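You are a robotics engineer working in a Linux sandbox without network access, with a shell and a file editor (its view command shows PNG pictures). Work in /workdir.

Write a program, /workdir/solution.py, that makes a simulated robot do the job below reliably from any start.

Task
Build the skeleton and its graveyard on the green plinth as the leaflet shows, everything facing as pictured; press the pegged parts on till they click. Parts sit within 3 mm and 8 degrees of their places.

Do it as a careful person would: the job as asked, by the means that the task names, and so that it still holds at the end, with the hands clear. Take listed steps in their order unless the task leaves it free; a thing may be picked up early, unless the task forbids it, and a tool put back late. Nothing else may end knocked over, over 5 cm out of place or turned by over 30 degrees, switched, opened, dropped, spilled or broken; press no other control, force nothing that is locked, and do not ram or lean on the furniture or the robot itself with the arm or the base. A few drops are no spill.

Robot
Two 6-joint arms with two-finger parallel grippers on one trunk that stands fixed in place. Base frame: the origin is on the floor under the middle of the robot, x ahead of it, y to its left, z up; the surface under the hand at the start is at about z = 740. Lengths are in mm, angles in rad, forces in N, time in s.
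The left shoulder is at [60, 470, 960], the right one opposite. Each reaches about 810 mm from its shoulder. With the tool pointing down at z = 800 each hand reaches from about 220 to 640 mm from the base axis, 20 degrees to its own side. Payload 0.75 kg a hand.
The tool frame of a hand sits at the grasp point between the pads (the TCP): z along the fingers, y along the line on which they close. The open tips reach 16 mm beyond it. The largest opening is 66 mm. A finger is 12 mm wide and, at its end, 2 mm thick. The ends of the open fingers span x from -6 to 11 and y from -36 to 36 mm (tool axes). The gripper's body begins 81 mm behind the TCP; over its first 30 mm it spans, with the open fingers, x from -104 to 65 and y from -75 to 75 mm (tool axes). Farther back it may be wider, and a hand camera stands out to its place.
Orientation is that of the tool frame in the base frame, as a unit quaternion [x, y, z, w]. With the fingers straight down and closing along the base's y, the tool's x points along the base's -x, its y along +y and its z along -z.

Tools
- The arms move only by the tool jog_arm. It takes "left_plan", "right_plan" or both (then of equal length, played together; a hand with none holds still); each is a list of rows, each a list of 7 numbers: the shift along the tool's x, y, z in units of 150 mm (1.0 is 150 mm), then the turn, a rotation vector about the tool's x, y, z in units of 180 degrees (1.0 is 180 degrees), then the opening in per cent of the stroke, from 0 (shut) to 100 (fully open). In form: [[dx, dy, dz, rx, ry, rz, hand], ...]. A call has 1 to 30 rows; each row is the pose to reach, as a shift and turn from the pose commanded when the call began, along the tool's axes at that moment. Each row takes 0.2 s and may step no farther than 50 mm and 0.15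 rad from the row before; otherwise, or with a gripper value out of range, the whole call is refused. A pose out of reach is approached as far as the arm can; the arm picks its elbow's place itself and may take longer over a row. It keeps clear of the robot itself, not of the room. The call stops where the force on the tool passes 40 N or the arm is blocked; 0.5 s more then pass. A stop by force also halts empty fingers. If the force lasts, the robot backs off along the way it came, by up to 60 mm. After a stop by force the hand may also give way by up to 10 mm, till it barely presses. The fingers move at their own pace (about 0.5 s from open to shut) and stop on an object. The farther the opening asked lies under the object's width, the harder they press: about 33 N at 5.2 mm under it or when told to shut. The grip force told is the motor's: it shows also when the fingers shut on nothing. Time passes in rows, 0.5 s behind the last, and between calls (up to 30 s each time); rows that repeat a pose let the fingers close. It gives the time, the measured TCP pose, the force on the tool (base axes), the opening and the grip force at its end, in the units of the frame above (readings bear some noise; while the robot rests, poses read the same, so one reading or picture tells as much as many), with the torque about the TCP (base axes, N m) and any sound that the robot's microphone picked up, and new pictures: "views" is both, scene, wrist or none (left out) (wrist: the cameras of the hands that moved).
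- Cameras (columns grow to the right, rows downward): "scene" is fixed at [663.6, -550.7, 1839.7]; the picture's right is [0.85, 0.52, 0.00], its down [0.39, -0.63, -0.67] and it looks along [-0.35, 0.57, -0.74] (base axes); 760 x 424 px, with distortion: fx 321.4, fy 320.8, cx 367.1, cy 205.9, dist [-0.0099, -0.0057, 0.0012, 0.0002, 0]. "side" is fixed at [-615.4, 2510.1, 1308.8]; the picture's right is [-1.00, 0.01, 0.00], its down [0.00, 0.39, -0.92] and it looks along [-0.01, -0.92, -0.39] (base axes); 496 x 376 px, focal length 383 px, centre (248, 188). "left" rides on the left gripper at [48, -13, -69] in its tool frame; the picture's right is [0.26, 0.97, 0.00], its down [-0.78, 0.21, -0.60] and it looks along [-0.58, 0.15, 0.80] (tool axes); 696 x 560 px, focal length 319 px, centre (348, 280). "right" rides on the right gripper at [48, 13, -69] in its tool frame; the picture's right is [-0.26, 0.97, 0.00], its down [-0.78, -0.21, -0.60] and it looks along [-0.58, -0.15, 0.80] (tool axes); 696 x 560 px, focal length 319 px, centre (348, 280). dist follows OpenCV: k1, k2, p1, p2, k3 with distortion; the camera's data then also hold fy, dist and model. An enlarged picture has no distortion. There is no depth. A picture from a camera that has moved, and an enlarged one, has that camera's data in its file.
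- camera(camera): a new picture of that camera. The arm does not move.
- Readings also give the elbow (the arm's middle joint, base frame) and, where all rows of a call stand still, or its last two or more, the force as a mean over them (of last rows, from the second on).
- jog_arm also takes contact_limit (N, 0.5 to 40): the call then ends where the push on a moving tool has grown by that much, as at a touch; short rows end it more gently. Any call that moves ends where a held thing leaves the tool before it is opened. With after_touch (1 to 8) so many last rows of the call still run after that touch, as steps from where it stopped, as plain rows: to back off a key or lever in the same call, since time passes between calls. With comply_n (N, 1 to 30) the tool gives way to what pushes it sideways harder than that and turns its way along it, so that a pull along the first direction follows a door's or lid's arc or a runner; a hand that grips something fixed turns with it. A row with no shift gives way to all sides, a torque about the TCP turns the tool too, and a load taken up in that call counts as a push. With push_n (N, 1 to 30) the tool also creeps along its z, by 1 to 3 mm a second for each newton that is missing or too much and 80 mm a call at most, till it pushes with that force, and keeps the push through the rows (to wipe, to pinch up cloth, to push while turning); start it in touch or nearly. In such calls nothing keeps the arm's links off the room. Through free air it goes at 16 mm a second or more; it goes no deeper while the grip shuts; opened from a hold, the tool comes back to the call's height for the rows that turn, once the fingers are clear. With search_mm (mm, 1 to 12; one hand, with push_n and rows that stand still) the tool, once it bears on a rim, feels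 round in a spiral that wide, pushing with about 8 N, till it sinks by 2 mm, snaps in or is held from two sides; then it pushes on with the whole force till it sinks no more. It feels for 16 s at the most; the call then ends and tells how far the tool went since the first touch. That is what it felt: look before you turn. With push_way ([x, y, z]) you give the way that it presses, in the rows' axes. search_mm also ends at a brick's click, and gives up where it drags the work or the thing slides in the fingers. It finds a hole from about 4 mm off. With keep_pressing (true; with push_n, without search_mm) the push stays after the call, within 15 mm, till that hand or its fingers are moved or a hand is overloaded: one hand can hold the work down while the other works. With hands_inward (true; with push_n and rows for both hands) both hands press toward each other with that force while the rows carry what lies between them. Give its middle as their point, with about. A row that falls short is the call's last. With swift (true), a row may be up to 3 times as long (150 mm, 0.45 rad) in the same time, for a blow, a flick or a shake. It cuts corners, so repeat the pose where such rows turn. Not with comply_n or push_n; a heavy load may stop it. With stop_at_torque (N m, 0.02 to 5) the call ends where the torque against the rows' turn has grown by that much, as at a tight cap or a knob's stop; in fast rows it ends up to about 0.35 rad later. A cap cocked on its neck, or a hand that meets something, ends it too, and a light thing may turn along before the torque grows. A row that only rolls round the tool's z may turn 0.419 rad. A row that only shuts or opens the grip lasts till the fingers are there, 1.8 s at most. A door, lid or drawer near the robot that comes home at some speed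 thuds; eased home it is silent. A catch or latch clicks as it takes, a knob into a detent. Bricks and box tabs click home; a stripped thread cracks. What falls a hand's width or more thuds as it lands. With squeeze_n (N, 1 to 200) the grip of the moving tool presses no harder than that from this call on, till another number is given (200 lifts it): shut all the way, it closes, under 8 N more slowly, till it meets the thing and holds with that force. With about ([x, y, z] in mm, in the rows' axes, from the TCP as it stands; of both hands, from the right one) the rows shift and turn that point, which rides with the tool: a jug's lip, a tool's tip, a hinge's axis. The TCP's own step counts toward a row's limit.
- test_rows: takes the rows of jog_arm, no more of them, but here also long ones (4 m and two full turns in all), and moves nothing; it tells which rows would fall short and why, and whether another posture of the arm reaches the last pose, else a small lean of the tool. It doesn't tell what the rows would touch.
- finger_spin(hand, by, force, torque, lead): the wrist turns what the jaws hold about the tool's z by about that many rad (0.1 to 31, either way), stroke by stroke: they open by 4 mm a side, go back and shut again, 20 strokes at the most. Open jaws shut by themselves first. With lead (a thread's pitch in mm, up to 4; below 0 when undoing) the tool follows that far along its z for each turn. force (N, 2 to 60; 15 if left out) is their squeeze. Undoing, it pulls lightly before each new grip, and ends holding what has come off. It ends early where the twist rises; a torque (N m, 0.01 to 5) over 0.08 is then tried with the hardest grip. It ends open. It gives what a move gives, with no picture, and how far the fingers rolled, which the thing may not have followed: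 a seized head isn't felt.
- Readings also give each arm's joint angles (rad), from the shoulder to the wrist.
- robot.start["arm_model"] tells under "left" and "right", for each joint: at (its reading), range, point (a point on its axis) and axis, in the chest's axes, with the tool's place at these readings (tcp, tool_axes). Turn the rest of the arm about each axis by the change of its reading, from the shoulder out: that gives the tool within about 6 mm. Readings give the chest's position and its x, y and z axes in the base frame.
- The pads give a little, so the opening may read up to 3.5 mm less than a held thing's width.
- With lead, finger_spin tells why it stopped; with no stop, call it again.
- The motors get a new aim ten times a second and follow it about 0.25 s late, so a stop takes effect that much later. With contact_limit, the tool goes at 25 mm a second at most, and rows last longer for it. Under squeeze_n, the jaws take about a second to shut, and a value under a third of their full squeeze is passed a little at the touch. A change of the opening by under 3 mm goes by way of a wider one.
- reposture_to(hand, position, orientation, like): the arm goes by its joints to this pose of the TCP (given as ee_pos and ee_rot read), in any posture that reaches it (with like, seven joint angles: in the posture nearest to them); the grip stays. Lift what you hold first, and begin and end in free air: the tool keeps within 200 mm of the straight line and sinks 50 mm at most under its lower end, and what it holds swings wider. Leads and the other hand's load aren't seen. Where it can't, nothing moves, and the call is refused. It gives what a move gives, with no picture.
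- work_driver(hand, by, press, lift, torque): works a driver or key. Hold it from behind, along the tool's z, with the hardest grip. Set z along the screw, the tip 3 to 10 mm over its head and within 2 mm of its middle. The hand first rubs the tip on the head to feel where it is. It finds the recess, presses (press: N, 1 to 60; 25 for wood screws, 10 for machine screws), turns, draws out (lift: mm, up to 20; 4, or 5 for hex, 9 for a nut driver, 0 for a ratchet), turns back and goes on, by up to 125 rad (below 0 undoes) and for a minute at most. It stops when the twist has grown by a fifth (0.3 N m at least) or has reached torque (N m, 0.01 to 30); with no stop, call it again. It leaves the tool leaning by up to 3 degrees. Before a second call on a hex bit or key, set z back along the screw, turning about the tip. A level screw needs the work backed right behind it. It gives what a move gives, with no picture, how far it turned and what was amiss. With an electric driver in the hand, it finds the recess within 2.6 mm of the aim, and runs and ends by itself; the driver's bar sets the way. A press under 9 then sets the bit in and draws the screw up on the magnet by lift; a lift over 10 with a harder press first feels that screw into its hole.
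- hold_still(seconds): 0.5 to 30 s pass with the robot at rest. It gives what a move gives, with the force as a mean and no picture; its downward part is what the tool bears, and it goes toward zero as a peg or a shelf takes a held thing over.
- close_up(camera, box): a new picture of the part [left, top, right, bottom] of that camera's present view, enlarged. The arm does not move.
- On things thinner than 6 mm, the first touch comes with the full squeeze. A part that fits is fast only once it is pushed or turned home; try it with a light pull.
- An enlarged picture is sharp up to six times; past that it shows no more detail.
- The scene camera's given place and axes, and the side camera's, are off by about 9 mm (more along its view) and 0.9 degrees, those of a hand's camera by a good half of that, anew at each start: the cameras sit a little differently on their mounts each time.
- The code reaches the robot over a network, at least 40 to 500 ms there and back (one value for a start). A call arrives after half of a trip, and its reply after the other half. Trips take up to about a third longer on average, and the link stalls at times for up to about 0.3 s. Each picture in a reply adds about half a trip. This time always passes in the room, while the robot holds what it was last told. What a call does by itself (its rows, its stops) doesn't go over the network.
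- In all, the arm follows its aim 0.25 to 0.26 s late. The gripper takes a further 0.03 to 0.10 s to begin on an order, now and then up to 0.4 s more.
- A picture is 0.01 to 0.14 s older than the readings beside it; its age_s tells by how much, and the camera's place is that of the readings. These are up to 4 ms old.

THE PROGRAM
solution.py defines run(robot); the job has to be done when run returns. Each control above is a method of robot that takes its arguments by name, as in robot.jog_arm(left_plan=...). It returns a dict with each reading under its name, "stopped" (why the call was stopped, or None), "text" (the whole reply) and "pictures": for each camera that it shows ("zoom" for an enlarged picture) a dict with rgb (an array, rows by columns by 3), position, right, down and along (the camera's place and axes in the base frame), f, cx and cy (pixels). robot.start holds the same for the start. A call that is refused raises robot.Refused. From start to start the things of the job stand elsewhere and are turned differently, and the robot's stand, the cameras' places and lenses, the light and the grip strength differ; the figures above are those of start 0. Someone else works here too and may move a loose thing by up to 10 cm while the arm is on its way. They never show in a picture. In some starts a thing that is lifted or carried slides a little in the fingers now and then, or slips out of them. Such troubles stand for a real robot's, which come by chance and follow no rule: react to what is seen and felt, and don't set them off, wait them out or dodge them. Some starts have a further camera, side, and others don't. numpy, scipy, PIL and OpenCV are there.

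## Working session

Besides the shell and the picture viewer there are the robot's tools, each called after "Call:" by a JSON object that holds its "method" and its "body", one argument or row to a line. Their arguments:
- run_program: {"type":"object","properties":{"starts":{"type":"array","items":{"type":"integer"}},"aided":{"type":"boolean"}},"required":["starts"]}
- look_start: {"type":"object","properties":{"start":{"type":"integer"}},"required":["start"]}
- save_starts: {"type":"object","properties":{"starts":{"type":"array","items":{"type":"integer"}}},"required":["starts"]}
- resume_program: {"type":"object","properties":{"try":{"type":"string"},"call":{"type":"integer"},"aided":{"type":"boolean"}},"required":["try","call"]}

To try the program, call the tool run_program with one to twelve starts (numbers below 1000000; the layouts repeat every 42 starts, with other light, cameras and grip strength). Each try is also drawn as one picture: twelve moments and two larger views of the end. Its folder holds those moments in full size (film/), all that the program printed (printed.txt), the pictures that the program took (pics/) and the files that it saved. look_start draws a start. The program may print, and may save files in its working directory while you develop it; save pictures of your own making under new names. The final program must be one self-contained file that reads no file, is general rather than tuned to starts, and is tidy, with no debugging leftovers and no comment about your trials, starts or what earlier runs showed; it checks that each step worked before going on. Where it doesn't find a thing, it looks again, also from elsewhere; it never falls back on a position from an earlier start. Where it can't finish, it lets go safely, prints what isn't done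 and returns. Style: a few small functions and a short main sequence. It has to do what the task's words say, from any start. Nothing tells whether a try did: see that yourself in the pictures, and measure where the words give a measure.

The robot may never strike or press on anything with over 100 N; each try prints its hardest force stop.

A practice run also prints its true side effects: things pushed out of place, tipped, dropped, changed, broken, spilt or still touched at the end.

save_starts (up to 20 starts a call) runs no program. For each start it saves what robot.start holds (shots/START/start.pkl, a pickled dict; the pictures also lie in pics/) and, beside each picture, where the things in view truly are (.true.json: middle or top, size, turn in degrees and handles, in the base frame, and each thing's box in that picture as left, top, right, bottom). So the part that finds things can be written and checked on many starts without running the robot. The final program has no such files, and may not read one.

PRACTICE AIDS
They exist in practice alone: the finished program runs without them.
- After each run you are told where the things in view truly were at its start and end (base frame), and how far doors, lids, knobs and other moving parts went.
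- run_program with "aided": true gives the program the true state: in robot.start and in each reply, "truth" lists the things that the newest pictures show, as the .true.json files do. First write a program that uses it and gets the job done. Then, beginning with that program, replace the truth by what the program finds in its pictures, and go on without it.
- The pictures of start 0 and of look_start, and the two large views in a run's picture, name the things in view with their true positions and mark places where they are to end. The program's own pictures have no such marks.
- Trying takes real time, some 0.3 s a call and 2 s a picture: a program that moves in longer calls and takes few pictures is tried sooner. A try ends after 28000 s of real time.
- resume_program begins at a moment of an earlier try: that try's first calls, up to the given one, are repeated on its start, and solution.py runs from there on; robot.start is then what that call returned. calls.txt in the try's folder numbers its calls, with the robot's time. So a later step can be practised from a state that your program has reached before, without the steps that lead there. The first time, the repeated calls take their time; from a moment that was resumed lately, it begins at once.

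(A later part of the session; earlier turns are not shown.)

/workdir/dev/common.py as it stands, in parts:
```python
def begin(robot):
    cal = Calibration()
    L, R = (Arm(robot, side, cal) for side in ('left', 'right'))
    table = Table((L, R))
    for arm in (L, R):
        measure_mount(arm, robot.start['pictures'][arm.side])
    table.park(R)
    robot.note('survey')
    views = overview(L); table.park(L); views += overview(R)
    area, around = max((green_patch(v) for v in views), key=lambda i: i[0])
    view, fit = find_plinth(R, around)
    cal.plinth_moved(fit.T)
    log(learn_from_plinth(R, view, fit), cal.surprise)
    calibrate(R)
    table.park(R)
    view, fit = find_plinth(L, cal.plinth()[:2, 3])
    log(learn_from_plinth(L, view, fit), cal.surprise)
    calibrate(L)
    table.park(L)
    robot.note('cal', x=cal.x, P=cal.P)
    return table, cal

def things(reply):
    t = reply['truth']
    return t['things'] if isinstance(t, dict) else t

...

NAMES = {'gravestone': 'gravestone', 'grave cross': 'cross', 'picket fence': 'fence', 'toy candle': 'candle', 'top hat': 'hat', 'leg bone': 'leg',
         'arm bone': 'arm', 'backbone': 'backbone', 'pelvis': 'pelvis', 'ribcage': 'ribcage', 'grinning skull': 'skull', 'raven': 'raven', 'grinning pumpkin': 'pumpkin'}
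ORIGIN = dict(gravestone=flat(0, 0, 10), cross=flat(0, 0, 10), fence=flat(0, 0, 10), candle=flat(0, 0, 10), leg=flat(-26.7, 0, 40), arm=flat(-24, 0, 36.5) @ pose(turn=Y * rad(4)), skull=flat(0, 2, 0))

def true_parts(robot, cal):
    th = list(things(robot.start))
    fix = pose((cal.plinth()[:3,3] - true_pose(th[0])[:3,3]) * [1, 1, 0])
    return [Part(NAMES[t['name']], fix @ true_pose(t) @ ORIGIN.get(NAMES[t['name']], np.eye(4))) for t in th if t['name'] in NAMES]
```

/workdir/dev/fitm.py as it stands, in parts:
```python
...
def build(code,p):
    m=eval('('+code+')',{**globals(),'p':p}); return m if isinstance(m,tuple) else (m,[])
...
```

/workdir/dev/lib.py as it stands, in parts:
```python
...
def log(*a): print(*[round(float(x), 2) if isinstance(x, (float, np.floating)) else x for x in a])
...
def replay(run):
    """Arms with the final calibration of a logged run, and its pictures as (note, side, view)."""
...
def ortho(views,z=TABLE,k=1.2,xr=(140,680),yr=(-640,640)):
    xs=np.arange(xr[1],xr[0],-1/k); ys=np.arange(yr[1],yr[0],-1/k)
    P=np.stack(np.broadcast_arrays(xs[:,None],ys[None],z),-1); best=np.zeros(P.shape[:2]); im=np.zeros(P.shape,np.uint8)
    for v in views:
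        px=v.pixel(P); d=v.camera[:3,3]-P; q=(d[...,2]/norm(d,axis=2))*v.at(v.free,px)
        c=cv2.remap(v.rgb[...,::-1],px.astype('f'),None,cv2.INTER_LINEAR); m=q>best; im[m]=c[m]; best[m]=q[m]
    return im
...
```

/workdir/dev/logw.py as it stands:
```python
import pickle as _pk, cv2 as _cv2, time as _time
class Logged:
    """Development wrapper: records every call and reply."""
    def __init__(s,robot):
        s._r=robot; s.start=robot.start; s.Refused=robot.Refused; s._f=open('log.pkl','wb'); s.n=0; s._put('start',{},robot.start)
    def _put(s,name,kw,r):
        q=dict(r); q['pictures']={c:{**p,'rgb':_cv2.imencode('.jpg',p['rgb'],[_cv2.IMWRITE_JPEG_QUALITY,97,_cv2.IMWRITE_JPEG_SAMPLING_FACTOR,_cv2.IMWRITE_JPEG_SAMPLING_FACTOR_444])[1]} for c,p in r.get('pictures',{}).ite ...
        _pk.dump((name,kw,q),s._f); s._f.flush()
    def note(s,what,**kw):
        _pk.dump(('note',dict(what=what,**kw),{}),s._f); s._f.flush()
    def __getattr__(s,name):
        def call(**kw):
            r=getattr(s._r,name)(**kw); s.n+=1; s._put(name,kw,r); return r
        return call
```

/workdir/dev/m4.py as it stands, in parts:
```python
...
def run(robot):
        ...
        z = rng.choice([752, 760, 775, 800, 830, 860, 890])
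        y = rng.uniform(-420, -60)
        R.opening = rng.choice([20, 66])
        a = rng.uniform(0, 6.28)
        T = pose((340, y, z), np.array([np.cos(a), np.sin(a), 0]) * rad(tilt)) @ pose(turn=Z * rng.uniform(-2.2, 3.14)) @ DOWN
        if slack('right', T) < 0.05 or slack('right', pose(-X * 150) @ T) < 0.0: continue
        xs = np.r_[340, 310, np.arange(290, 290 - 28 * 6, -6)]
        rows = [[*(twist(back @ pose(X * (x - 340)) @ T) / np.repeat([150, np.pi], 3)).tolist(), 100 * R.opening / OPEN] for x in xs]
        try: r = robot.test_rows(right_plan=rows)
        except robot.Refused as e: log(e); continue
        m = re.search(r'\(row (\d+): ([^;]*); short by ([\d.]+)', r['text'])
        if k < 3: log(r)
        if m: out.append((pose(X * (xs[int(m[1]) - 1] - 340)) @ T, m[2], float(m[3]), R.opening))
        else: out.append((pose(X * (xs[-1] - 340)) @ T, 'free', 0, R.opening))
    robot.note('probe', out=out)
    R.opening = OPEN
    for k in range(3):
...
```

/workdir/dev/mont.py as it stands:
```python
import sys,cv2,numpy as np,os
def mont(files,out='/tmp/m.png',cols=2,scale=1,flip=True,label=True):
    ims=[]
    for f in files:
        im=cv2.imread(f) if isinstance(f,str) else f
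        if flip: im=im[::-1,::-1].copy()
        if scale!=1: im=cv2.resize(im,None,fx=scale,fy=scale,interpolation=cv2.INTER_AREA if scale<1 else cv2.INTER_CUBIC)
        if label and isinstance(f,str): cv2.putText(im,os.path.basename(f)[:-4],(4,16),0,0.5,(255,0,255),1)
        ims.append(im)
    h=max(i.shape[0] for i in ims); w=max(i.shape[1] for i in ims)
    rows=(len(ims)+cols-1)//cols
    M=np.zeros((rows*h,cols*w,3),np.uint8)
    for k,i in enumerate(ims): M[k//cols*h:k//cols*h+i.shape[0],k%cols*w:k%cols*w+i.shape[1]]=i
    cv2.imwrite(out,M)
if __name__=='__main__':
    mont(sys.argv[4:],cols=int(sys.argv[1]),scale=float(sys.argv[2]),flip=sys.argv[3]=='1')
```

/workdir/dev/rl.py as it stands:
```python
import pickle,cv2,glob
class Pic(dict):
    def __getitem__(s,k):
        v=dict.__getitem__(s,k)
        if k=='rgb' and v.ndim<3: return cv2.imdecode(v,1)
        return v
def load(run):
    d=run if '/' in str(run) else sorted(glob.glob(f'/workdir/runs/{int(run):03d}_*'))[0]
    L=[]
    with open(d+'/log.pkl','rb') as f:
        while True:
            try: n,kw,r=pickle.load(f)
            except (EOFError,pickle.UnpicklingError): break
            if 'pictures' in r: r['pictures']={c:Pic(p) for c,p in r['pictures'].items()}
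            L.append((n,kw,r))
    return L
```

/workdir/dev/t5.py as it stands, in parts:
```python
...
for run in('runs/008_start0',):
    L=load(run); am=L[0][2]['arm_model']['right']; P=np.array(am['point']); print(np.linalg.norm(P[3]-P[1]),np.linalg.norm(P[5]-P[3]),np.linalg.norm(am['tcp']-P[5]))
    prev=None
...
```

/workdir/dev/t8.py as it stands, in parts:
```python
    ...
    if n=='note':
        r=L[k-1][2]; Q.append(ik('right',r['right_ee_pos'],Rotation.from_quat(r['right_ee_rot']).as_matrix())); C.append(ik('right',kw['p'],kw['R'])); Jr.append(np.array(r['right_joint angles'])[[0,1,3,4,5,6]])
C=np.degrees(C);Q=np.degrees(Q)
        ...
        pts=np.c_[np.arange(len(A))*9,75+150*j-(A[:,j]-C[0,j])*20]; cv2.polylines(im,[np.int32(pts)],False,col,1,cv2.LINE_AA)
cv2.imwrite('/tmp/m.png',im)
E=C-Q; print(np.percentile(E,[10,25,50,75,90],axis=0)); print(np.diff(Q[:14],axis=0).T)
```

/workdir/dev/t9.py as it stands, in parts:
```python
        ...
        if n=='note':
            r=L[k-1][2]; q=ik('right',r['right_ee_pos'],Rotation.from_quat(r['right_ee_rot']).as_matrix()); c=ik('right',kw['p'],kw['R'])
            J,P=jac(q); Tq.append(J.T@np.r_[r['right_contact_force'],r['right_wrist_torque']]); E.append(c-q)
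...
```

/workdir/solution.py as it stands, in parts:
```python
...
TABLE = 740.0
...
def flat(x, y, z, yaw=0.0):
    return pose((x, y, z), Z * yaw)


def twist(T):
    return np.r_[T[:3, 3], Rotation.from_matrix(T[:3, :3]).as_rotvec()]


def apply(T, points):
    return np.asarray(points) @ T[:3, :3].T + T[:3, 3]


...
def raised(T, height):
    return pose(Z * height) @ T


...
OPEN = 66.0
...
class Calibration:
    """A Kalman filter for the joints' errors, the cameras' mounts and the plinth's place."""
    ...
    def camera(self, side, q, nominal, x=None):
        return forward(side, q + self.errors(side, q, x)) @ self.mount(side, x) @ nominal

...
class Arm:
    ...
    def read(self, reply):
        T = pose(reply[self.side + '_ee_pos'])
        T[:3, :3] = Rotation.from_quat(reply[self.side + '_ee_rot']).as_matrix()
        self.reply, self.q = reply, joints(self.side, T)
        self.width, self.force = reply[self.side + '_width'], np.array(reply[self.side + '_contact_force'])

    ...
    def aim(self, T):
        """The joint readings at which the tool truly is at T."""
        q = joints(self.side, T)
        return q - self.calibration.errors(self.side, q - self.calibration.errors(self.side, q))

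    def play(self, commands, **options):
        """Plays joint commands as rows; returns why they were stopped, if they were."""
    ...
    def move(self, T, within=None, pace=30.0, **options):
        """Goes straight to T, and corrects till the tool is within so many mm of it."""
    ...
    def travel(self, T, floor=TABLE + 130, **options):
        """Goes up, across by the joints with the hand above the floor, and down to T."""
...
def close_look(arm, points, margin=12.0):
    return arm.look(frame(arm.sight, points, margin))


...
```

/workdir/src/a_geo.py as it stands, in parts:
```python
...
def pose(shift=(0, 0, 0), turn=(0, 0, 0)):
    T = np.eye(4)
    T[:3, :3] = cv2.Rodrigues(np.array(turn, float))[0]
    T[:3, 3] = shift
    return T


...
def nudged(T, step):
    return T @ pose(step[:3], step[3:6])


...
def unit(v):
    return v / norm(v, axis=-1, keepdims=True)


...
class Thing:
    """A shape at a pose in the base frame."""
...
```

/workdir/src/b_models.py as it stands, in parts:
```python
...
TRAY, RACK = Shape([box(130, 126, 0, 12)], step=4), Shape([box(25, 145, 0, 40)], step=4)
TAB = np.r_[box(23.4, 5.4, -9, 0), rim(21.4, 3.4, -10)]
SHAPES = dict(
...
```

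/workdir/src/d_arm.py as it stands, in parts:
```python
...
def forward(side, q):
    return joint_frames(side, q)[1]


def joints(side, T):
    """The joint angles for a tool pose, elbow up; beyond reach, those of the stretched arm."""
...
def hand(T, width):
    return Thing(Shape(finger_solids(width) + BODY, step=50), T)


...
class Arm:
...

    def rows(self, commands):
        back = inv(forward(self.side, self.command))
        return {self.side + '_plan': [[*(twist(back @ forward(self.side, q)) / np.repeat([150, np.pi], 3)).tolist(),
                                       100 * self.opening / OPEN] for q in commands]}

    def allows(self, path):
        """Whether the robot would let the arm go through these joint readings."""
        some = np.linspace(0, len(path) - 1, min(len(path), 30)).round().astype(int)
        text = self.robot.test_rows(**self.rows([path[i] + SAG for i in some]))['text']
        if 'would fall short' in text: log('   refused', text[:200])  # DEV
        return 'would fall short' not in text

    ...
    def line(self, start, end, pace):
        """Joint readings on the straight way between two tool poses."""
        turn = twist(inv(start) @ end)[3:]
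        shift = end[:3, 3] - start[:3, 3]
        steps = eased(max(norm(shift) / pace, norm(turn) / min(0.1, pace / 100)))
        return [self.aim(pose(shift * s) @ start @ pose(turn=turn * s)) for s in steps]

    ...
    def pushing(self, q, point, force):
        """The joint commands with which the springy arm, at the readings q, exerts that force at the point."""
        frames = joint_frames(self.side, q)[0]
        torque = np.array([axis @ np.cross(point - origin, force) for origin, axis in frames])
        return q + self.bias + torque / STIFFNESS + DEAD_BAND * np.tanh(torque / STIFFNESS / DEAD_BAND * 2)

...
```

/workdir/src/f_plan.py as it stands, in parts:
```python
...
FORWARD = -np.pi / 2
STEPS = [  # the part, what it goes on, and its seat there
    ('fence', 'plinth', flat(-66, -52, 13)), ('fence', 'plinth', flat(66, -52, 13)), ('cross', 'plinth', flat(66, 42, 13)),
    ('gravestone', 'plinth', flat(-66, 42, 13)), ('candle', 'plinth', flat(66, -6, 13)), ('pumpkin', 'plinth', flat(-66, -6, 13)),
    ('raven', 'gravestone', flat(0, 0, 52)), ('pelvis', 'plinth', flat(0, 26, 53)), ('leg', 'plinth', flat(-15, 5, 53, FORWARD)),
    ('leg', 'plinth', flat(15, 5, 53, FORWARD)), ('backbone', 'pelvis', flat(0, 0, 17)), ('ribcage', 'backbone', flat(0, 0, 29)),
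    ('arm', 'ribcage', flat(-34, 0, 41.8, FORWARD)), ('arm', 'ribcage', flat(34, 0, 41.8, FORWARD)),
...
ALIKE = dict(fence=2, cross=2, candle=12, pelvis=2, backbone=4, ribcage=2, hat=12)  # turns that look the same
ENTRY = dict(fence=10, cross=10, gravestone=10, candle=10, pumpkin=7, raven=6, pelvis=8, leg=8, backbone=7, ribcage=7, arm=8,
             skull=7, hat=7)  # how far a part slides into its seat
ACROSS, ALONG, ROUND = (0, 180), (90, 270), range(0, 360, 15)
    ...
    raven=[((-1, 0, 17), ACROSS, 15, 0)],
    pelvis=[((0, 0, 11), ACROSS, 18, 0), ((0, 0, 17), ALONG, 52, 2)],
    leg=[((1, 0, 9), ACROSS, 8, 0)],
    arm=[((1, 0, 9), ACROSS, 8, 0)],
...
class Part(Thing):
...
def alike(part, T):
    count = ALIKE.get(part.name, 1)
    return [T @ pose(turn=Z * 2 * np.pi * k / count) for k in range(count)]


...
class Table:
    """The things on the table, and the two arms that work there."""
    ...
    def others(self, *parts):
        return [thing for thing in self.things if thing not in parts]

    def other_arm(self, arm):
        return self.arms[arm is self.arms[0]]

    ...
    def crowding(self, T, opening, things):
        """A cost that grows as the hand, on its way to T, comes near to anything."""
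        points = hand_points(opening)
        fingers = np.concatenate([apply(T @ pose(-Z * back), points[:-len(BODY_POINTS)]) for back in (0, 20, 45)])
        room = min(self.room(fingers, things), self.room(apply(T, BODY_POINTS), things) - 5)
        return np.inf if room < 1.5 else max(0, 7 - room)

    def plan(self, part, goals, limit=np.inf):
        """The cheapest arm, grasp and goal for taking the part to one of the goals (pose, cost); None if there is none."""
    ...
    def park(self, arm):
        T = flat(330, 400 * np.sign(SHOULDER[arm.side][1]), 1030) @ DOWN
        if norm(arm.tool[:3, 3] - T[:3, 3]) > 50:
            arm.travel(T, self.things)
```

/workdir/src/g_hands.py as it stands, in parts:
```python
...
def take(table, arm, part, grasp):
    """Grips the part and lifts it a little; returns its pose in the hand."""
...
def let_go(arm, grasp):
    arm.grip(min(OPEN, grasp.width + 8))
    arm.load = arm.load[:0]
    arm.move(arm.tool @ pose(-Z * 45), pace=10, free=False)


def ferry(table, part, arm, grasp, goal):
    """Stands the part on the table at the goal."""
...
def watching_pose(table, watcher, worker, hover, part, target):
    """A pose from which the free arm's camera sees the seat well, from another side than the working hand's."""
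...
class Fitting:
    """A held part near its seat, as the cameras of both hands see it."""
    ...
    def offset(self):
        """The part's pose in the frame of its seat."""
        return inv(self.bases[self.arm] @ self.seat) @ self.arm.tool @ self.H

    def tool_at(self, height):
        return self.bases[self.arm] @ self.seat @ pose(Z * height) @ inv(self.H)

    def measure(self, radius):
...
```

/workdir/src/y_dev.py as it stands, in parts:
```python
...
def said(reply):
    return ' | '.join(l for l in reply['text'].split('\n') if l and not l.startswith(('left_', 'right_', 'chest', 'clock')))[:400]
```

```bash
cd /workdir; sed -i 's/flat(0, 0, 10)/flat(0, 0, 9)/g' dev/common.py; sed -i 's/TAB = np.r_\[box(23.4, 5.4, -9, 0), rim(21.4, 3.4, -10)\]/TAB = np.r_[box(23.4, 5.4, -8, 0), rim(21.4, 3.4, -9)]/' src/b_models.py; sed -i 's/fence=10, cross=10, gravestone=10, candle=10/fence=9, cross=9, gravestone=9, candle=9/' src/f_plan.py
cat >> dev/common.py <<'E'

def checkpoint(robot, table, label):
    arms = [(a.command, a.bias, a.unsure, a.opening, a.nominal) for a in table.arms]
    th = [(getattr(t, 'name', 'tray' if t.shape is TRAY else 'rack'), t.T, table.things.index(t.base) if getattr(t, 'base', None) else None, getattr(t, 'seat', None)) for t in table.things]
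    cal = table.arms[0].calibration
    robot.note('state', label=label, n=robot.n, state=(cal.x, cal.P, arms, th, table.back))
    log('CHECKPOINT', label, robot.n)

def restore(robot, state):
    cal = Calibration(); cal.x, cal.P, arms, th, back = state
    robot.start['pictures'] = {s: robot.camera(camera=s)['pictures'][s] for s in ('left', 'right')}
    table = Table(tuple(Arm(robot, side, cal) for side in ('left', 'right'))); table.back = back
    for a, s in zip(table.arms, arms): a.command, a.bias, a.unsure, a.opening, a.nominal = s
    table.things = [Thing(TRAY if n == 'tray' else RACK, T) if n in ('tray', 'rack') else Part(n, T) for n, T, _, _ in th]
    for t, (_, _, b, seat) in zip(table.things, th):
        if b is not None: t.base, t.seat = table.things[b], seat
    robot.note('cal', x=cal.x, P=cal.P)
    return table, cal
E
cat > dev/m5.py <<'E'

D = np.array([1, 1, 1, 57.3, 57.3, 57.3])
def fit_in(table, part, arm, grasp, goal):
    seat, entry = inv(part.base.T) @ goal, ENTRY[part.name]
    H = take(table, arm, part, grasp)
    f = Fitting(table, arm, part, H, seat)
    hover = f.tool_at(entry + 12)
    arm.travel(hover, table.others(part))
    f.watcher.opening = OPEN
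    f.watcher.travel(watching_pose(table, f.watcher, arm, hover, part, goal), table.others(part) + [hand(hover, 40)])
    f.measure(8)
    def show(what): log('   ', what, twist(f.offset) * D, arm.force, arm.width, said(arm.reply)[:150].replace(arm.side + ' joints allow', ''))
    for attempt in range(3):
        for k in range(4):
            arm.move(f.tool_at(entry + 3), 0.5, pace=3, at=f.H[:3, 3])
            f.measure(3)
            e = twist(f.offset)
            if norm(e[:2]) < 0.6 and norm(e[3:]) < rad(2): break
        arm.move(f.tool_at(entry - 5), pace=1, free=False); show('in')
        if f.offset[2, 3] < entry - 1.5: break
        f.measure(3)
        if f.offset[2, 3] < entry - 1.5: break
    arm.move(f.tool_at(-1), pace=1, free=False); show('down')
    f.measure(3)
    for force in (2, 4, 7, 10, 14, 18, 22, 26)[:3 if entry == 9 else 9]:
        c = arm.pushing(arm.aim(f.tool_at(f.offset[2, 3])), (arm.tool @ f.H)[:3, 3], -Z * force)
        arm.play([arm.command + (c - arm.command) * s for s in (0.33, 0.67, 1, 1, 1)]); show(f'press {force}')
        if 'click' in arm.reply['text']: break
    f.measure(3)
    c = arm.q + arm.bias
    arm.play([arm.command + (c - arm.command) * s for s in (0.3, 0.6, 0.9, 1, 1)]); show('eased')
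    let_go(arm, grasp)
    part.T, part.seat = goal, seat
    for eye in (arm, f.watcher):
        arm.robot.note('placed', name=part.name, T=f.bases[eye] @ seat)
        close_look(eye, apply(f.bases[eye] @ seat, part.shape.corners), 20)
    table.park(f.watcher)

def run(robot):
    robot = Logged(robot)
    if 'STATE' in globals():
        table, cal = restore(robot, STATE)
    else:
        table, cal = begin(robot)
        parts = true_parts(robot, cal) + [Part('hat', flat(207.5, -290, 740))]
        get = lambda n: next(p for p in parts if p.name == n)
        stone = get('gravestone').T[:2, 3]
        table.things = [Part('plinth', cal.plinth())] + parts + [Thing(TRAY, flat(*(stone + [-50, -38]), TABLE)), Thing(RACK, flat(*(stone + [13, 372]), TABLE))]
        checkpoint(robot, table, 'seen')
    get = lambda n: next(p for p in table.things if getattr(p, 'name', 0) == n)
    for name, x, y in (('ribcage', 300, 330), ('skull', 380, 170)):
        if abs(get(name).T[1, 3] - y) > 30:
            ferry(table, get(name), *table.plan(get(name), [(flat(x, y, TABLE, a), 0) for a in rad(np.arange(0, 360, 30))]))
    plinth = get('plinth')
    if plinth.T[0, 3] > 350:
        ferry(table, plinth, *table.plan(plinth, [(flat(310, -20, TABLE, FORWARD), 0)]))
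    done = sum(1 for p in table.things if getattr(p, 'seat', None) is not None)
    for name, base, seat in STEPS[done:]:
        checkpoint(robot, table, name)
        part = next(p for p in table.things if getattr(p, 'name', 0) == name and p.seat is None)
        part.base = get(base)
        log(name.upper())
        fit_in(table, part, *table.plan(part, [(T, 0) for T in alike(part, part.base.T @ seat)]))
    for arm in table.arms: table.park(arm)
E
cat > dev/build.sh <<'E'
#!/bin/bash
# usage: build.sh main.py [run label]
cd /workdir; cat src/[a-y]_*.py dev/logw.py dev/common.py $1 > solution.py
if [ -n "$2" ]; then (cd dev; python - $2 $3 <<'P' >> ../solution.py
import sys,pickle,base64
from rl import load
st=[kw for n,kw,r in load(sys.argv[1]) if n=='note' and kw['what']=='state' and (kw['label']==sys.argv[2] or str(kw['n'])==sys.argv[2])][-1]
print('resume at call',st['n'],file=sys.stderr)
print("import base64\nSTATE=_pk.loads(base64.b64decode(%r))"%base64.b64encode(pickle.dumps(st['state'])))
P
); fi
python -m py_compile solution.py && rm -rf __pycache__ && wc -l solution.py
E
dev/build.sh dev/m5.py
cat > dev/t13.py <<'E'
from lib import *
import time
exec(open('common.py').read())
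Lg,cal,arms,views=replay(14)
class R:
    start=Lg[0][2]
    def test_rows(s,**k): return {'text':''}
for a in arms.values(): a.robot=R(); a.read(R.start)
table=Table((arms['left'],arms['right']))
parts = true_parts(R(), cal) + [Part('hat', flat(207.5, -290, 740))]
get = lambda n: next(p for p in table.things if getattr(p, 'name', 0) == n)
stone=parts[0].T[:2,3]
table.things = [Part('plinth', cal.plinth())] + parts + [Thing(TRAY, flat(*(stone + [-50, -38]), TABLE)), Thing(RACK, flat(*(stone + [13, 372]), TABLE))]
for name, x, y in (('ribcage', 300, 330), ('skull', 380, 170)):
    t=time.time(); get(name).T=table.plan(get(name), [(flat(x, y, TABLE, a), 0) for a in rad(np.arange(0, 360, 30))])[2]; print(time.time()-t)
get('plinth').T=table.plan(get('plinth'), [(flat(310, -20, TABLE, FORWARD), 0)])[2]
for name, base, seat in STEPS:
    part = next(p for p in table.things if getattr(p, 'name', 0) == name and p.seat is None); part.base=get(base); t=time.time()
    arm,g,goal=table.plan(part, [(T, 0) for T in alike(part, part.base.T @ seat)]); t1=time.time()
    arm.width=g.width
    watching_pose(table,table.other_arm(arm),arm,raised(goal,20)@g.T,part,goal); print(round(t1-t,1),round(time.time()-t1,1))
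    part.T,part.seat=goal,seat
E
cd dev; python t13.py
```

```text
1216 solution.py
  plan ribcage left cost 4.0 tilt 0 w 8 goal [300. 330.   0.] [-1.22 -0.85  1.53  0.    0.89 -1.45] [-0.52 -1.22  2.18  0.    0.61 -2.09]
0.052121639251708984
  plan skull left cost 0.0 tilt 0 w 39 goal [380. 170.   0.] [-0.92 -0.7   1.28  0.    0.99 -1.2 ] [-0.75 -0.82  1.53  0.    0.87 -2.32]
0.039267778396606445
  plan plinth right cost 0.0 tilt 0 w 46 goal [310.   -20.    -1.57] [ 0.76 -0.61  1.11  0.    1.06 -0.01] [ 1.03 -0.56  1.03  0.    1.11 -0.54]
  plan fence right cost 0.0 tilt 0 w 6 goal [258.    46.     1.57] [ 0.51 -0.85  1.61 -0.    0.81  2.08] [ 1.21 -0.45  0.82  0.    1.2  -0.36]
  watch 0.44 340 [-0.82 -0.48 -0.31] [-0.27 -0.35  0.84 -0.97  1.84 -2.39]
0.0 0.9
  plan fence right cost 0.0 tilt 0 w 6 goal [258.   -86.    -1.57] [ 0.34 -0.93  1.75 -0.    0.75  1.91] [ 1.09 -0.83  1.56 -0.    0.84  2.66]
  watch 0.71 270 [ 0.87  0.   -0.5 ] [-1.76 -0.54  0.88  0.84  1.43 -1.94]
0.0 0.6
  plan cross right cost 0.0 tilt 0 w 8 goal [352.   -86.    -1.57] [ 0.3  -0.85  1.5  -0.    0.91  1.87] [ 0.92 -0.74  1.3  -0.    1.01  2.49]
  watch 0.77 270 [ 0.87  0.   -0.5 ] [-1.58 -0.58  0.95  0.89  1.28 -1.86]
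0.0 0.5
  plan gravestone right cost 0.83 tilt 5 w 8 goal [352.    46.    -1.57] [ 0.42 -0.78  1.41  0.1   0.91  1.93] [ 1.04 -0.38  0.63  0.05  1.24  2.6 ]
  watch 0.77 270 [ 0.87  0.   -0.5 ] [-1.59 -0.96  1.66  0.99  1.09 -2.15]
0.0 0.8
  plan candle right cost 0.0 tilt 0 w 12 goal [304.   -86.    -1.57] [ 0.48 -0.98  1.85 -0.    0.7   2.05] [ 1.   -0.77  1.45 -0.    0.89  2.57]
  watch 1.48 420 [ 0.67 -0.67 -0.31] [-2.1  -1.13  2.17  1.4   1.14 -1.44]
0.2 0.6
  plan pumpkin right cost 8.61 tilt -15 w 33 goal [304.    46.    -1.57] [ 0.97 -0.93  1.91  0.45  0.63 -1.91] [ 1.21 -0.24  0.46 -0.24  1.47  2.03]
  watch 0.49 270 [-0.67 -0.67 -0.31] [-0.37 -0.45  0.95 -0.89  1.68  2.22]
0.2 0.7
  plan raven right cost 1.37 tilt 5 w 15 goal [352.    46.    -1.57] [ 1.02 -0.99  1.99 -0.05  0.66 -0.3 ] [ 1.04 -0.41  0.59  0.05  1.32  2.6 ]
  watch 0.1 270 [ 0.82  0.48 -0.31] [-1.64 -0.45  0.83  0.98  1.75 -2.69]
0.0 0.7
  plan pelvis left cost 2.0 tilt 0 w 52 goal [336.   -20.    -1.57] [-0.54 -0.68  1.34 -0.    0.9   1.05] [-1.05 -0.46  0.72  0.    1.31 -1.05]
  watch 0.21 270 [-0.48  0.82 -0.31] [ 0.33 -0.53  1.03  1.    1.64 -1.58]
0.0 0.7
  plan leg left cost 10.0 tilt 0 w 8 goal [315.    -5.    -3.14] [-0.62 -0.6   1.07 -0.    1.1   2.52] [-1.08 -0.56  0.94 -0.    1.19  2.06]
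  watch 0.33 270 [ 0.    0.95 -0.31] [ 0.3  -0.89  1.93  1.45  1.22 -1.45]
0.1 0.7
  plan leg left cost 10.0 tilt 0 w 8 goal [315.   -35.    -3.14] [-0.68 -0.52  0.91 -0.    1.18  2.46] [-1.11 -0.45  0.73 -0.    1.29  2.03]
  watch 0.33 270 [ 0.    0.95 -0.31] [ 0.18 -0.79  1.95  1.44  1.35 -1.09]
0.0 0.8
  plan backbone left cost 0.0 tilt 0 w 20 goal [336.   -20.    -1.57] [-0.75 -0.94  1.85 -0.    0.66  1.63] [-1.06 -0.48  0.68 -0.    1.37  0.51]
  watch 0.1 270 [ 0.    0.95 -0.31] [ 0.21 -0.8   1.87  1.45  1.35 -0.99]
0.2 0.7
  plan ribcage left cost 0.28 tilt 0 w 33 goal [336.   -20.     1.57] [-0.52 -1.13  2.18  0.    0.53 -0.52] [-1.06 -0.54  0.67  0.    1.44 -2.63]
  watch 0.1 270 [ 0.82 -0.48 -0.31] [ 1.72 -0.27  0.59 -1.17  1.9  -2.63]
0.0 0.6Traceback (most recent call last):
  File "/workdir/dev/t13.py", line 19, in <module>
    arm,g,goal=table.plan(part, [(T, 0) for T in alike(part, part.base.T @ seat)]); t1=time.time()
    ^^^^^^^^^^
TypeError: cannot unpack non-iterable NoneType object
```

```bash
cd /workdir; python - <<'E'
p='src/f_plan.py'; s=open(p).read()
s=s.replace("((1, 0, 9), ACROSS","((1, 0, 10.3), ACROSS").replace("((0, 0, 11), ACROSS, 18","((0, 0, 13), ACROSS, 18").replace("np.inf if room < 1.5 else max(0, 7 - room)","np.inf if room < 1 else max(0, 7 - room) ** 2 / 8")
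open(p,'w').write(s)
E
dev/build.sh dev/m5.py; cd dev; python t13.py | tail -24 | grep -v '^0'
```

```text
1216 solution.py
  plan leg left cost 3.42 tilt 0 w 8 goal [315.    -5.    -3.14] [-0.62 -0.6   1.07 -0.    1.1   2.52] [-1.08 -0.56  0.94 -0.    1.19  2.06]
  watch 0.18 270 [ 0.    0.95 -0.31] [ 0.3  -0.89  1.93  1.45  1.22 -1.45]
  plan leg left cost 3.42 tilt 0 w 8 goal [315.   -35.    -3.14] [-0.68 -0.52  0.91 -0.    1.18  2.46] [-1.11 -0.45  0.73 -0.    1.3   2.03]
  watch 0.18 270 [ 0.    0.95 -0.31] [ 0.18 -0.79  1.95  1.44  1.35 -1.09]
  plan backbone left cost 0.0 tilt 0 w 20 goal [336.   -20.    -1.57] [-0.75 -0.94  1.85 -0.    0.66  1.63] [-1.06 -0.48  0.68 -0.    1.37  0.51]
  watch 0.1 270 [ 0.    0.95 -0.31] [ 0.21 -0.8   1.87  1.45  1.35 -0.99]
  plan ribcage left cost 0.28 tilt 0 w 33 goal [336.   -20.     1.57] [-0.52 -1.13  2.18  0.    0.53 -0.52] [-1.06 -0.54  0.67  0.    1.44 -2.63]
  watch 0.1 270 [ 0.82 -0.48 -0.31] [ 1.72 -0.27  0.59 -1.17  1.9  -2.63]
  plan arm left cost 9.95 tilt 10 w 8 goal [336. -54.   0.] [-0.7  -0.31  0.49 -0.07  1.47 -0.69] [-1.14 -0.45  0.44  0.16  1.51  1.99]
  watch -0.01 210 [-0.25  0.92 -0.31] [ 0.25 -0.74  1.72  1.46  1.52  0.09]
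  plan arm left cost 4.62 tilt 0 w 8 goal [336.  14.   0.] [-0.8  -0.34  0.55  0.05  1.31  2.33] [-1.02 -0.67  0.84  0.    1.4  -1.02]
  watch -0.09 210 [-0.48  0.82 -0.31] [ 0.41 -0.6   1.39  1.46  1.54  0.77]
  plan skull left cost 1.2 tilt 5 w 39 goal [336.   -20.     1.57] [-0.72 -0.85  1.58 -0.09  0.78 -2.22] [-1.09 -0.6   0.6   0.08  1.53  2.05]
  watch 0.1 270 [ 0.92  0.25 -0.31] [ 1.81 -0.82  1.52 -1.25  1.55  0.14]
  plan hat right cost 1.25 tilt -10 w 26 goal [336.   -20.     2.62] [ 0.78 -1.13  2.27  0.23  0.57 -2.56] [ 1.08 -0.73  0.72 -0.17  1.58  1.61]
  watch -0.02 210 [-0.67 -0.67 -0.31] [-0.45 -0.45  0.84 -1.36  1.79 -1.13]
```

Call:
{"method": "run_program", "body": {
  "starts": [0],
  "aided": true
}}

```text
start 0: the program crashed; ended at 53 s after 36 calls; force stops 0; side effects: none; picture: runs/016_start0/film.png
truly, at the start (base frame, mm): graveyard plinth middle [421.0, -101.0, 771.0], turned -135.0 degrees; gravestone middle [486.0, -260.0, 776.0], turned -90.0 degrees; grave cross middle [486.0, -336.0, 779.0], turned -90.0 degrees; picket fence middle [431.0, -260.0, 766.0], turned -90.0 degrees; picket fence middle [431.0, -336.0, 766.0], turned -90.0 degrees; toy candle middle [388.0, -298.0, 770.0], turned -90.0 degrees; leg bone middle [464.0, 169.0, 767.0], turned 180.0 degrees; arm bone middle [465.0, 93.0, 768.0], turned 180.0 degrees; leg bone middle [464.0, 131.0, 767.0], turned 180.0 degrees; arm bone middle [465.0, 55.0, 768.0], turned 180.0 degrees; grinning pumpkin middle [220.0, -148.0, 755.0], turned 99.0 degrees; raven middle [233.0, -206.0, 757.0], turned 78.0 degrees; pelvis middle [472.0, 232.0, 753.0], turned 179.0 degrees; backbone middle [335.0, 226.0, 758.0], turned -136.0 degrees; ribcage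 middle [212.0, 63.0, 765.0], turned -77.0 degrees; grinning skull middle [354.0, 86.0, 773.0], turned -74.0 degrees
truly, at the end (base frame, mm): graveyard plinth middle [421.0, -101.0, 771.0], turned -135.0 degrees; gravestone middle [486.0, -260.0, 776.0], turned -90.0 degrees; grave cross middle [486.0, -336.0, 779.0], turned -90.0 degrees; picket fence middle [431.0, -260.0, 766.0], turned -90.0 degrees; picket fence middle [431.0, -336.0, 766.0], turned -90.0 degrees; toy candle middle [388.0, -298.0, 770.0], turned -90.0 degrees; leg bone middle [464.0, 169.0, 767.0], turned 180.0 degrees; arm bone middle [465.0, 93.0, 768.0], turned 180.0 degrees; leg bone middle [464.0, 131.0, 767.0], turned 180.0 degrees; arm bone middle [465.0, 55.0, 768.0], turned 180.0 degrees; grinning pumpkin middle [220.0, -148.0, 755.0], turned 99.0 degrees; raven middle [233.0, -206.0, 757.0], turned 78.0 degrees; pelvis middle [472.0, 232.0, 753.0], turned 179.0 degrees; backbone middle [335.0, 226.0, 758.0], turned -136.0 degrees; ribcage middle [212.0, 63.0, 765.0], turned -77.0 degrees; grinning skull middle [354.0, 86.0, 773.0], turned -74.0 degrees
Traceback (most recent call last):
  File "solution.py", line 1196, in run
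    table, cal = begin(robot)
                 ~~~~~^^^^^^^
  File "solution.py", line 1111, in begin
    calibrate(R)
    ~~~~~~~~~^^^
  File "solution.py", line 796, in calibrate
    arm.travel(poses[gaps.argmax()])
    ~~~~~~~~~~^^^^^^^^^^^^^^^^^^^^^^
  File "solution.py", line 667, in travel
    raise Trouble('there is no free way for the arm')
<run_path>.Trouble: there is no free way for the arm
```

```bash
cd /workdir; tail -20 runs/016_start0/out.txt; tail -8 runs/016_start0/calls.txt | cut -c1-150
```

```text
mount left 0.93 [-4.71  1.06 -4.73  0.   -0.01  0.  ]
mount right 0.93 [-1.45 -1.09  4.51  0.    0.01 -0.  ]
plinth right (432.87860107421875, -78.38944244384766) 0.87 [428.63 -82.85 751.17   0.05   0.03  -2.36]
True 0.71
   refused right hand would fall short: row 21, 22, 23, 24, 25, 26, 27, 28, 29, 30 (row 21: joint 6 at its end (1 is at the shoulder); short by 3.0 mm and 1.082 rad; another posture of the arm reaches the last p
   refused right hand would fall short: row 21, 22, 23, 24, 25, 26, 27, 28, 29, 30 (row 21: joint 6 at its end (1 is at the shoulder); short by 3.0 mm and 1.082 rad; another posture of the arm reaches the last p
   refused right hand would fall short: row 21, 22, 23, 24, 25, 26, 27, 28, 29, 30 (row 21: joint 6 at its end (1 is at the shoulder); short by 3.0 mm and 1.082 rad; another posture of the arm reaches the last p
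29 44.6 s jog_arm
30 45.1 s camera
31 46.0 s test_rows
32 49.7 s jog_arm
33 50.1 s camera
34 51.3 s test_rows
35 51.9 s test_rows
36 52.4 s test_rows
```

```bash
cd /workdir/dev; python - <<'E'
from lib import *
Lg=load(16)
m=Lg[0][2]['arm_model']
for s in m:
    if isinstance(m[s],dict): print(s,[(j['at'],j['range']) for j in m[s]['joints']] if 'joints' in m[s] else m[s].keys())
last=[r for n,kw,r in Lg if n=='jog_arm'][-1]
T=pose(last['right_ee_pos']); T[:3,:3]=Rotation.from_quat(last['right_ee_rot']).as_matrix()
print(last['right_joint angles'],joints('right',T))
rows=[kw for n,kw,r in Lg if n=='test_rows'][-3]['right_plan']
for r in rows[::2]: print(joints('right',nudged(T,np.array(r[:6])*np.repeat([150,np.pi],3))))
E
```

```text
left dict_keys(['at', 'range', 'point', 'axis', 'slides', 'tcp', 'tool_axes'])
right dict_keys(['at', 'range', 'point', 'axis', 'slides', 'tcp', 'tool_axes'])
[0.761, -0.051, 0.0, 1.71, 0.079, 1.185, -0.094] [ 0.76 -1.43  1.52  0.08  1.18 -0.09]
[ 0.75 -1.44  1.53  0.09  1.18 -0.06]
[ 0.67 -1.46  1.6   0.17  1.17  0.16]
[ 0.62 -1.48  1.65  0.23  1.16  0.31]
[ 0.55 -1.51  1.72  0.31  1.14  0.53]
[ 0.47 -1.54  1.78  0.39  1.12  0.75]
[ 0.42 -1.56  1.83  0.45  1.11  0.9 ]
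[ 0.34 -1.59  1.9   0.53  1.09  1.12]
[ 0.27 -1.62  1.97  0.61  1.07  1.34]
[ 0.19 -1.65  2.04  0.69  1.05  1.56]
[ 0.14 -1.67  2.08  0.75  1.04  1.7 ]
[ 0.06 -1.7   2.15  0.83  1.02  1.92]
[-0.01 -1.73  2.22  0.91  1.    2.14]
[-0.07 -1.75  2.26  0.97  0.99  2.29]
[-0.14 -1.78  2.33  1.05  0.97  2.51]
[-0.19 -1.8   2.37  1.1   0.96  2.63]
```

```bash
cd /workdir/dev; python - <<'E'
from lib import *
for r in (16,):
  m=load(r)[0][2]['arm_model']
  for s in m: print(s,m[s]['range'])
for run in (13,14,11):
  Q=np.array([r[s+'_joint angles'] for n,kw,r in load(run) if n=='jog_arm' for s in('left','right')]); print(Q.min(0),Q.max(0))
E
```

```text
left [[-3.05433, 3.05433], [-1.81514, 1.22173], [0.0, 0.0], [0.03491, 3.10669], [-3.05433, 3.05433], [-1.8326, 2.19911], [-3.05433, 3.05433]]
right [[-3.05433, 3.05433], [-1.81514, 1.22173], [0.0, 0.0], [0.03491, 3.10669], [-3.05433, 3.05433], [-1.8326, 2.19911], [-3.05433, 3.05433]]
[-0.65 -0.43  0.    0.69 -1.21  0.39 -2.81] [1.3  1.02 0.   2.77 1.48 2.01 2.82]
[-0.78 -0.9   0.    0.2  -2.68  0.35 -3.06] [2.07 1.15 0.   2.94 3.07 2.2  3.06]
[-0.39 -0.29  0.    0.66 -1.1   0.47 -2.78] [1.51 0.85 0.   2.38 1.33 2.03 2.82]
```

```bash
cd /workdir; python - <<'E'
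p='src/d_arm.py'; s=open(p).read()
a=s.index('    def rows('); b=s.index('    def allows(')
s=s[:a]+'''    def rows(self, commands):
        back, steps = inv(forward(self.side, self.command)), [np.zeros(6)]
        for q in commands:
            step = twist(back @ forward(self.side, q))
            if norm(step[3:] - steps[-1][3:]) > np.pi:
                step[3:] -= 2 * np.pi * unit(step[3:])
            steps.append(step)
        return {self.side + '_plan': [[*(step / np.repeat([150, np.pi], 3)).tolist(), 100 * self.opening / OPEN]
                                      for step in steps[1:]]}

'''+s[b:]
open(p,'w').write(s)
E
dev/build.sh dev/m5.py
```

```text
1221 solution.py
```

Call:
{"method": "run_program", "body": {
  "starts": [0],
  "aided": true
}}

```text
start 0: the program crashed; ended at 225 s after 102 calls; force stops 0; side effects: none; picture: runs/017_start0/film.png
truly, at the start (base frame, mm): graveyard plinth middle [421.0, -101.0, 771.0], turned -135.0 degrees; gravestone middle [486.0, -260.0, 776.0], turned -90.0 degrees; grave cross middle [486.0, -336.0, 779.0], turned -90.0 degrees; picket fence middle [431.0, -260.0, 766.0], turned -90.0 degrees; picket fence middle [431.0, -336.0, 766.0], turned -90.0 degrees; toy candle middle [388.0, -298.0, 770.0], turned -90.0 degrees; leg bone middle [464.0, 169.0, 767.0], turned 180.0 degrees; arm bone middle [465.0, 93.0, 768.0], turned 180.0 degrees; leg bone middle [464.0, 131.0, 767.0], turned 180.0 degrees; arm bone middle [465.0, 55.0, 768.0], turned 180.0 degrees; grinning pumpkin middle [220.0, -148.0, 755.0], turned 99.0 degrees; raven middle [233.0, -206.0, 757.0], turned 78.0 degrees; pelvis middle [472.0, 232.0, 753.0], turned 179.0 degrees; backbone middle [335.0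, 226.0, 758.0], turned -136.0 degrees; ribcage middle [212.0, 63.0, 765.0], turned -77.0 degrees; grinning skull middle [354.0, 86.0, 773.0], turned -74.0 degrees
truly, at the end (base frame, mm): graveyard plinth middle [421.0, -101.0, 771.0], turned -135.0 degrees; gravestone middle [486.0, -260.0, 776.0], turned -90.0 degrees; grave cross middle [486.0, -336.0, 779.0], turned -90.0 degrees; picket fence middle [431.0, -260.0, 766.0], turned -90.0 degrees; picket fence middle [431.0, -336.0, 766.0], turned -90.0 degrees; toy candle middle [388.0, -298.0, 770.0], turned -90.0 degrees; leg bone middle [464.0, 169.0, 767.0], turned 180.0 degrees; arm bone middle [465.0, 93.0, 768.0], turned 180.0 degrees; leg bone middle [464.0, 131.0, 767.0], turned 180.0 degrees; arm bone middle [465.0, 55.0, 768.0], turned 180.0 degrees; grinning pumpkin middle [220.0, -148.0, 755.0], turned 99.0 degrees; raven middle [233.0, -206.0, 757.0], turned 78.0 degrees; pelvis middle [472.0, 232.0, 753.0], turned 179.0 degrees; backbone middle [335.0, 226.0, 758.0], turned -136.0 degrees; ribcage middle [245.0, 358.0, 756.0], turned 16.0 degrees; grinning skull middle [354.0, 86.0, 773.0], turned -74.0 degrees
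Traceback (most recent call last):
  File "solution.py", line 1210, in run
    ferry(table, get(name), *table.plan(get(name), [(flat(x, y, TABLE, a), 0) for a in rad(np.arange(0, 360, 30))]))
    ~~~~~^^^^^^^^^^^^^^^^^^^^^^^^^^^^^^^^^^^^^^^^^^^^^^^^^^^^^^^^^^^^^^^^^^^^^^^^^^^^^^^^^^^^^^^^^^^^^^^^^^^^^^^^^^^
  File "solution.py", line 992, in ferry
    arm.travel(raised(goal, 12) @ inv(H), table.others(part))
    ~~~~~~~~~~^^^^^^^^^^^^^^^^^^^^^^^^^^^^^^^^^^^^^^^^^^^^^^^
  File "solution.py", line 671, in travel
    return self.follow(sum(route, []))
           ~~~~~~~~~~~^^^^^^^^^^^^^^^^
  File "solution.py", line 618, in follow
    self.play(commands + commands[-1:] * 2 + [last + self.bias])
    ~~~~~~~~~^^^^^^^^^^^^^^^^^^^^^^^^^^^^^^^^^^^^^^^^^^^^^^^^^^^
  File "solution.py", line 601, in play
    raise Trouble(self.reply['stopped'] or 'the arm could not get there')
<run_path>.Trouble: stopped in row 30 (left hand): the held thing left the tool; the commanded pose is now the measured one
```

```bash
cd /workdir; tail -12 runs/017_start0/out.txt | cut -c1-400; tail -12 runs/017_start0/calls.txt | cut -c1-150; ls runs/017_start0/film runs/017_start0/pics | tail -22; cd dev; python - <<'E'
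from lib import *
for n,kw,r in load(17)[-6:]:
    if n=='jog_arm': print(len(kw['left_plan']),r['clock'],r['left_ee_pos'],r['left_width'],r['left_grip_force'])
print(r['text'])
E
```

```text
calibrate left 0.82 True 4.33 [5.54 3.39 7.21] [-0.05 -1.42 -0.57] reached [-0.33 -1.39 -0.14]
calibrate left 0.77 True 4.41 [8.2  1.84 6.65] [-0.03 -0.98 -0.15] reached [ 4.48 -6.48  3.45]
calibrate left 0.84 True 4.34 [ 6.74 -0.16  0.39] [ 0.08 -0.45 -0.22] reached [ 4.11 -1.03 -0.55]
calibrate left 0.81 True 3.76 [-0.99 -0.24  0.05] [-0.07  0.3  -0.12] reached [-0.36  1.6   0.16]
calibrate left 0.83 True 3.95 [-1.02 -0.14 -1.23] [ 0.1   0.14 -0.05] reached [ 0.47 -2.62  1.36]
calibrate left 0.83 True 2.65 [ 0.1  -1.67 -0.31] [-0.09  0.02  0.02] reached [-0.06  0.31  0.62]
CHECKPOINT seen 84
  plan ribcage left cost 4.0 tilt 0 w 8 goal [300. 330.   0.] [-1.22 -0.85  1.53  0.    0.89 -1.45] [-0.52 -1.22  2.18  0.    0.61 -2.09]
  locate ribcage 0.6 [-2.97  3.45 -2.11  0.43 -0.02 -0.8 ]
  locate ribcage 0.57 [-0.01 -0.08 -0.29 -0.16  0.06  0.11]
  width 6.9 8 [-0.81  0.   -0.19]
STOP stopped in row 30 (left hand): the held thing left the tool; the commanded pose is now the measured one [-0.48 -1.27  2.19 -0.06  0.65 -2.12] [-0.1  0.4 -0.9] left joints allow a turn about the tool's z of: [5.061, -0.873] | stopped in row 30 (left hand): the held thing left the tool; the commanded pose is now the measured one
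91 200.0 s jog_arm
92 201.7 s jog_arm
93 202.2 s close_up
94 205.4 s jog_arm
95 207.3 s jog_arm
96 209.0 s jog_arm
97 210.7 s jog_arm
98 212.5 s jog_arm
99 214.3 s jog_arm
100 217.4 s jog_arm
101 218.0 s test_rows
102 225.1 s jog_arm
065_zoom.json
065_zoom.png
071_zoom.json
071_zoom.png
078_left.json
078_left.png
084_zoom.json
084_zoom.png
089_zoom.json
089_zoom.png
093_zoom.json
093_zoom.png
097_zoom.json
097_zoom.png
100_zoom.json
100_zoom.png
104_zoom.json
104_zoom.png
112_zoom.json
112_zoom.png
116_zoom.json
116_zoom.png
4 210.7 [214.1, 70.6, 800.2] 20.9 0.1
4 212.5 [214.0, 69.8, 799.9] 20.9 0.0
3 214.3 [214.4, 68.2, 800.0] 6.9 33.0
11 217.4 [214.5, 66.4, 817.5] 6.9 32.8
30 225.1 [298.4, 336.5, 814.8] 0.0 26.2
clock: 225.1
left_ee_pos: [298.4, 336.5, 814.8]
left_ee_rot: [0.745, -0.667, 0.005, 0.017]
left_contact_force: [-0.1, 0.4, -0.9]
left_wrist_torque: [-0.08, -0.06, -0.02]
left_width: 0.0
left_grip_force: 26.2
left_joint angles: [0.485, 0.103, 0.0, 2.384, 0.058, 0.654, 2.121]
left_elbow: [139.2, 428.1, 1251.9]
right_ee_pos: [337.5, -397.5, 1037.5]
right_ee_rot: [0.003, 0.999, 0.016, 0.028]
right_contact_force: [-0.6, 0.0, -0.3]
right_wrist_torque: [0.02, -0.01, -0.02]
right_width: 66.0
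right_grip_force: 0.1
right_joint angles: [0.244, -0.276, 0.0, 1.941, 0.017, 1.415, 0.248]
right_elbow: [36.1, -476.0, 1264.9]
left joints allow a turn about the tool's z of: [5.061, -0.873]
chest position: [0.1, -0.0, 959.9]
chest axes: [[1.0, 0.0, 0.0], [0.0, 1.0, 0.0], [0.0, 0.0, 1.0]]
stopped in row 30 (left hand): the held thing left the tool; the commanded pose is now the measured one
```

View /workdir/runs/017_start0/film.png

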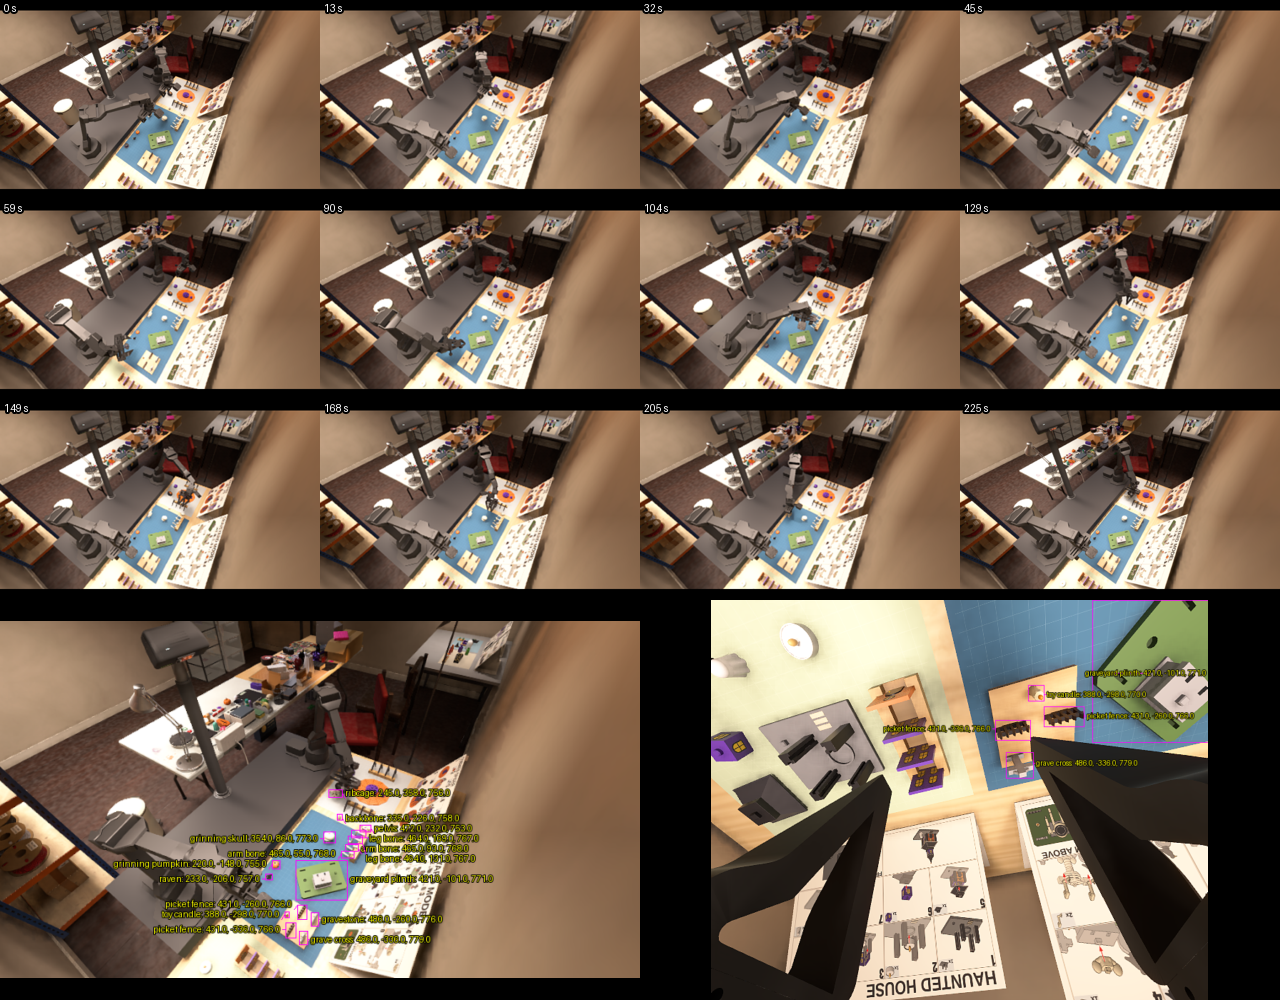

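```bash
cd /workdir/dev; rm -f /tmp/m.png; cat > t12.py <<'E'
from lib import *
Lg,cal,arms,views=replay(sys.argv[1])
def g(im,xr,yr,k):
    o=im.copy()
    for x in range(200,xr[1],100):
        r=int((xr[1]-x)*k); cv2.line(o,(0,r),(9999,r),(0,0,255),1); cv2.putText(im,str(x),(0,r),0,.5,(255,0,255),1)
    for y in range(-600,yr[1],100):
        c=int((yr[1]-y)*k); cv2.line(o,(c,0),(c,9999),(0,0,255),1); cv2.putText(im,str(y),(c,12),0,.5,(255,0,255),1)
    return cv2.addWeighted(im,.7,o,.3,0)
cv2.imwrite('/tmp/m.png',g(ortho(views[:8],740,1.1),(140,680),(-640,640),1.1))
E
python t12.py 17
```

```text
(no output)
```

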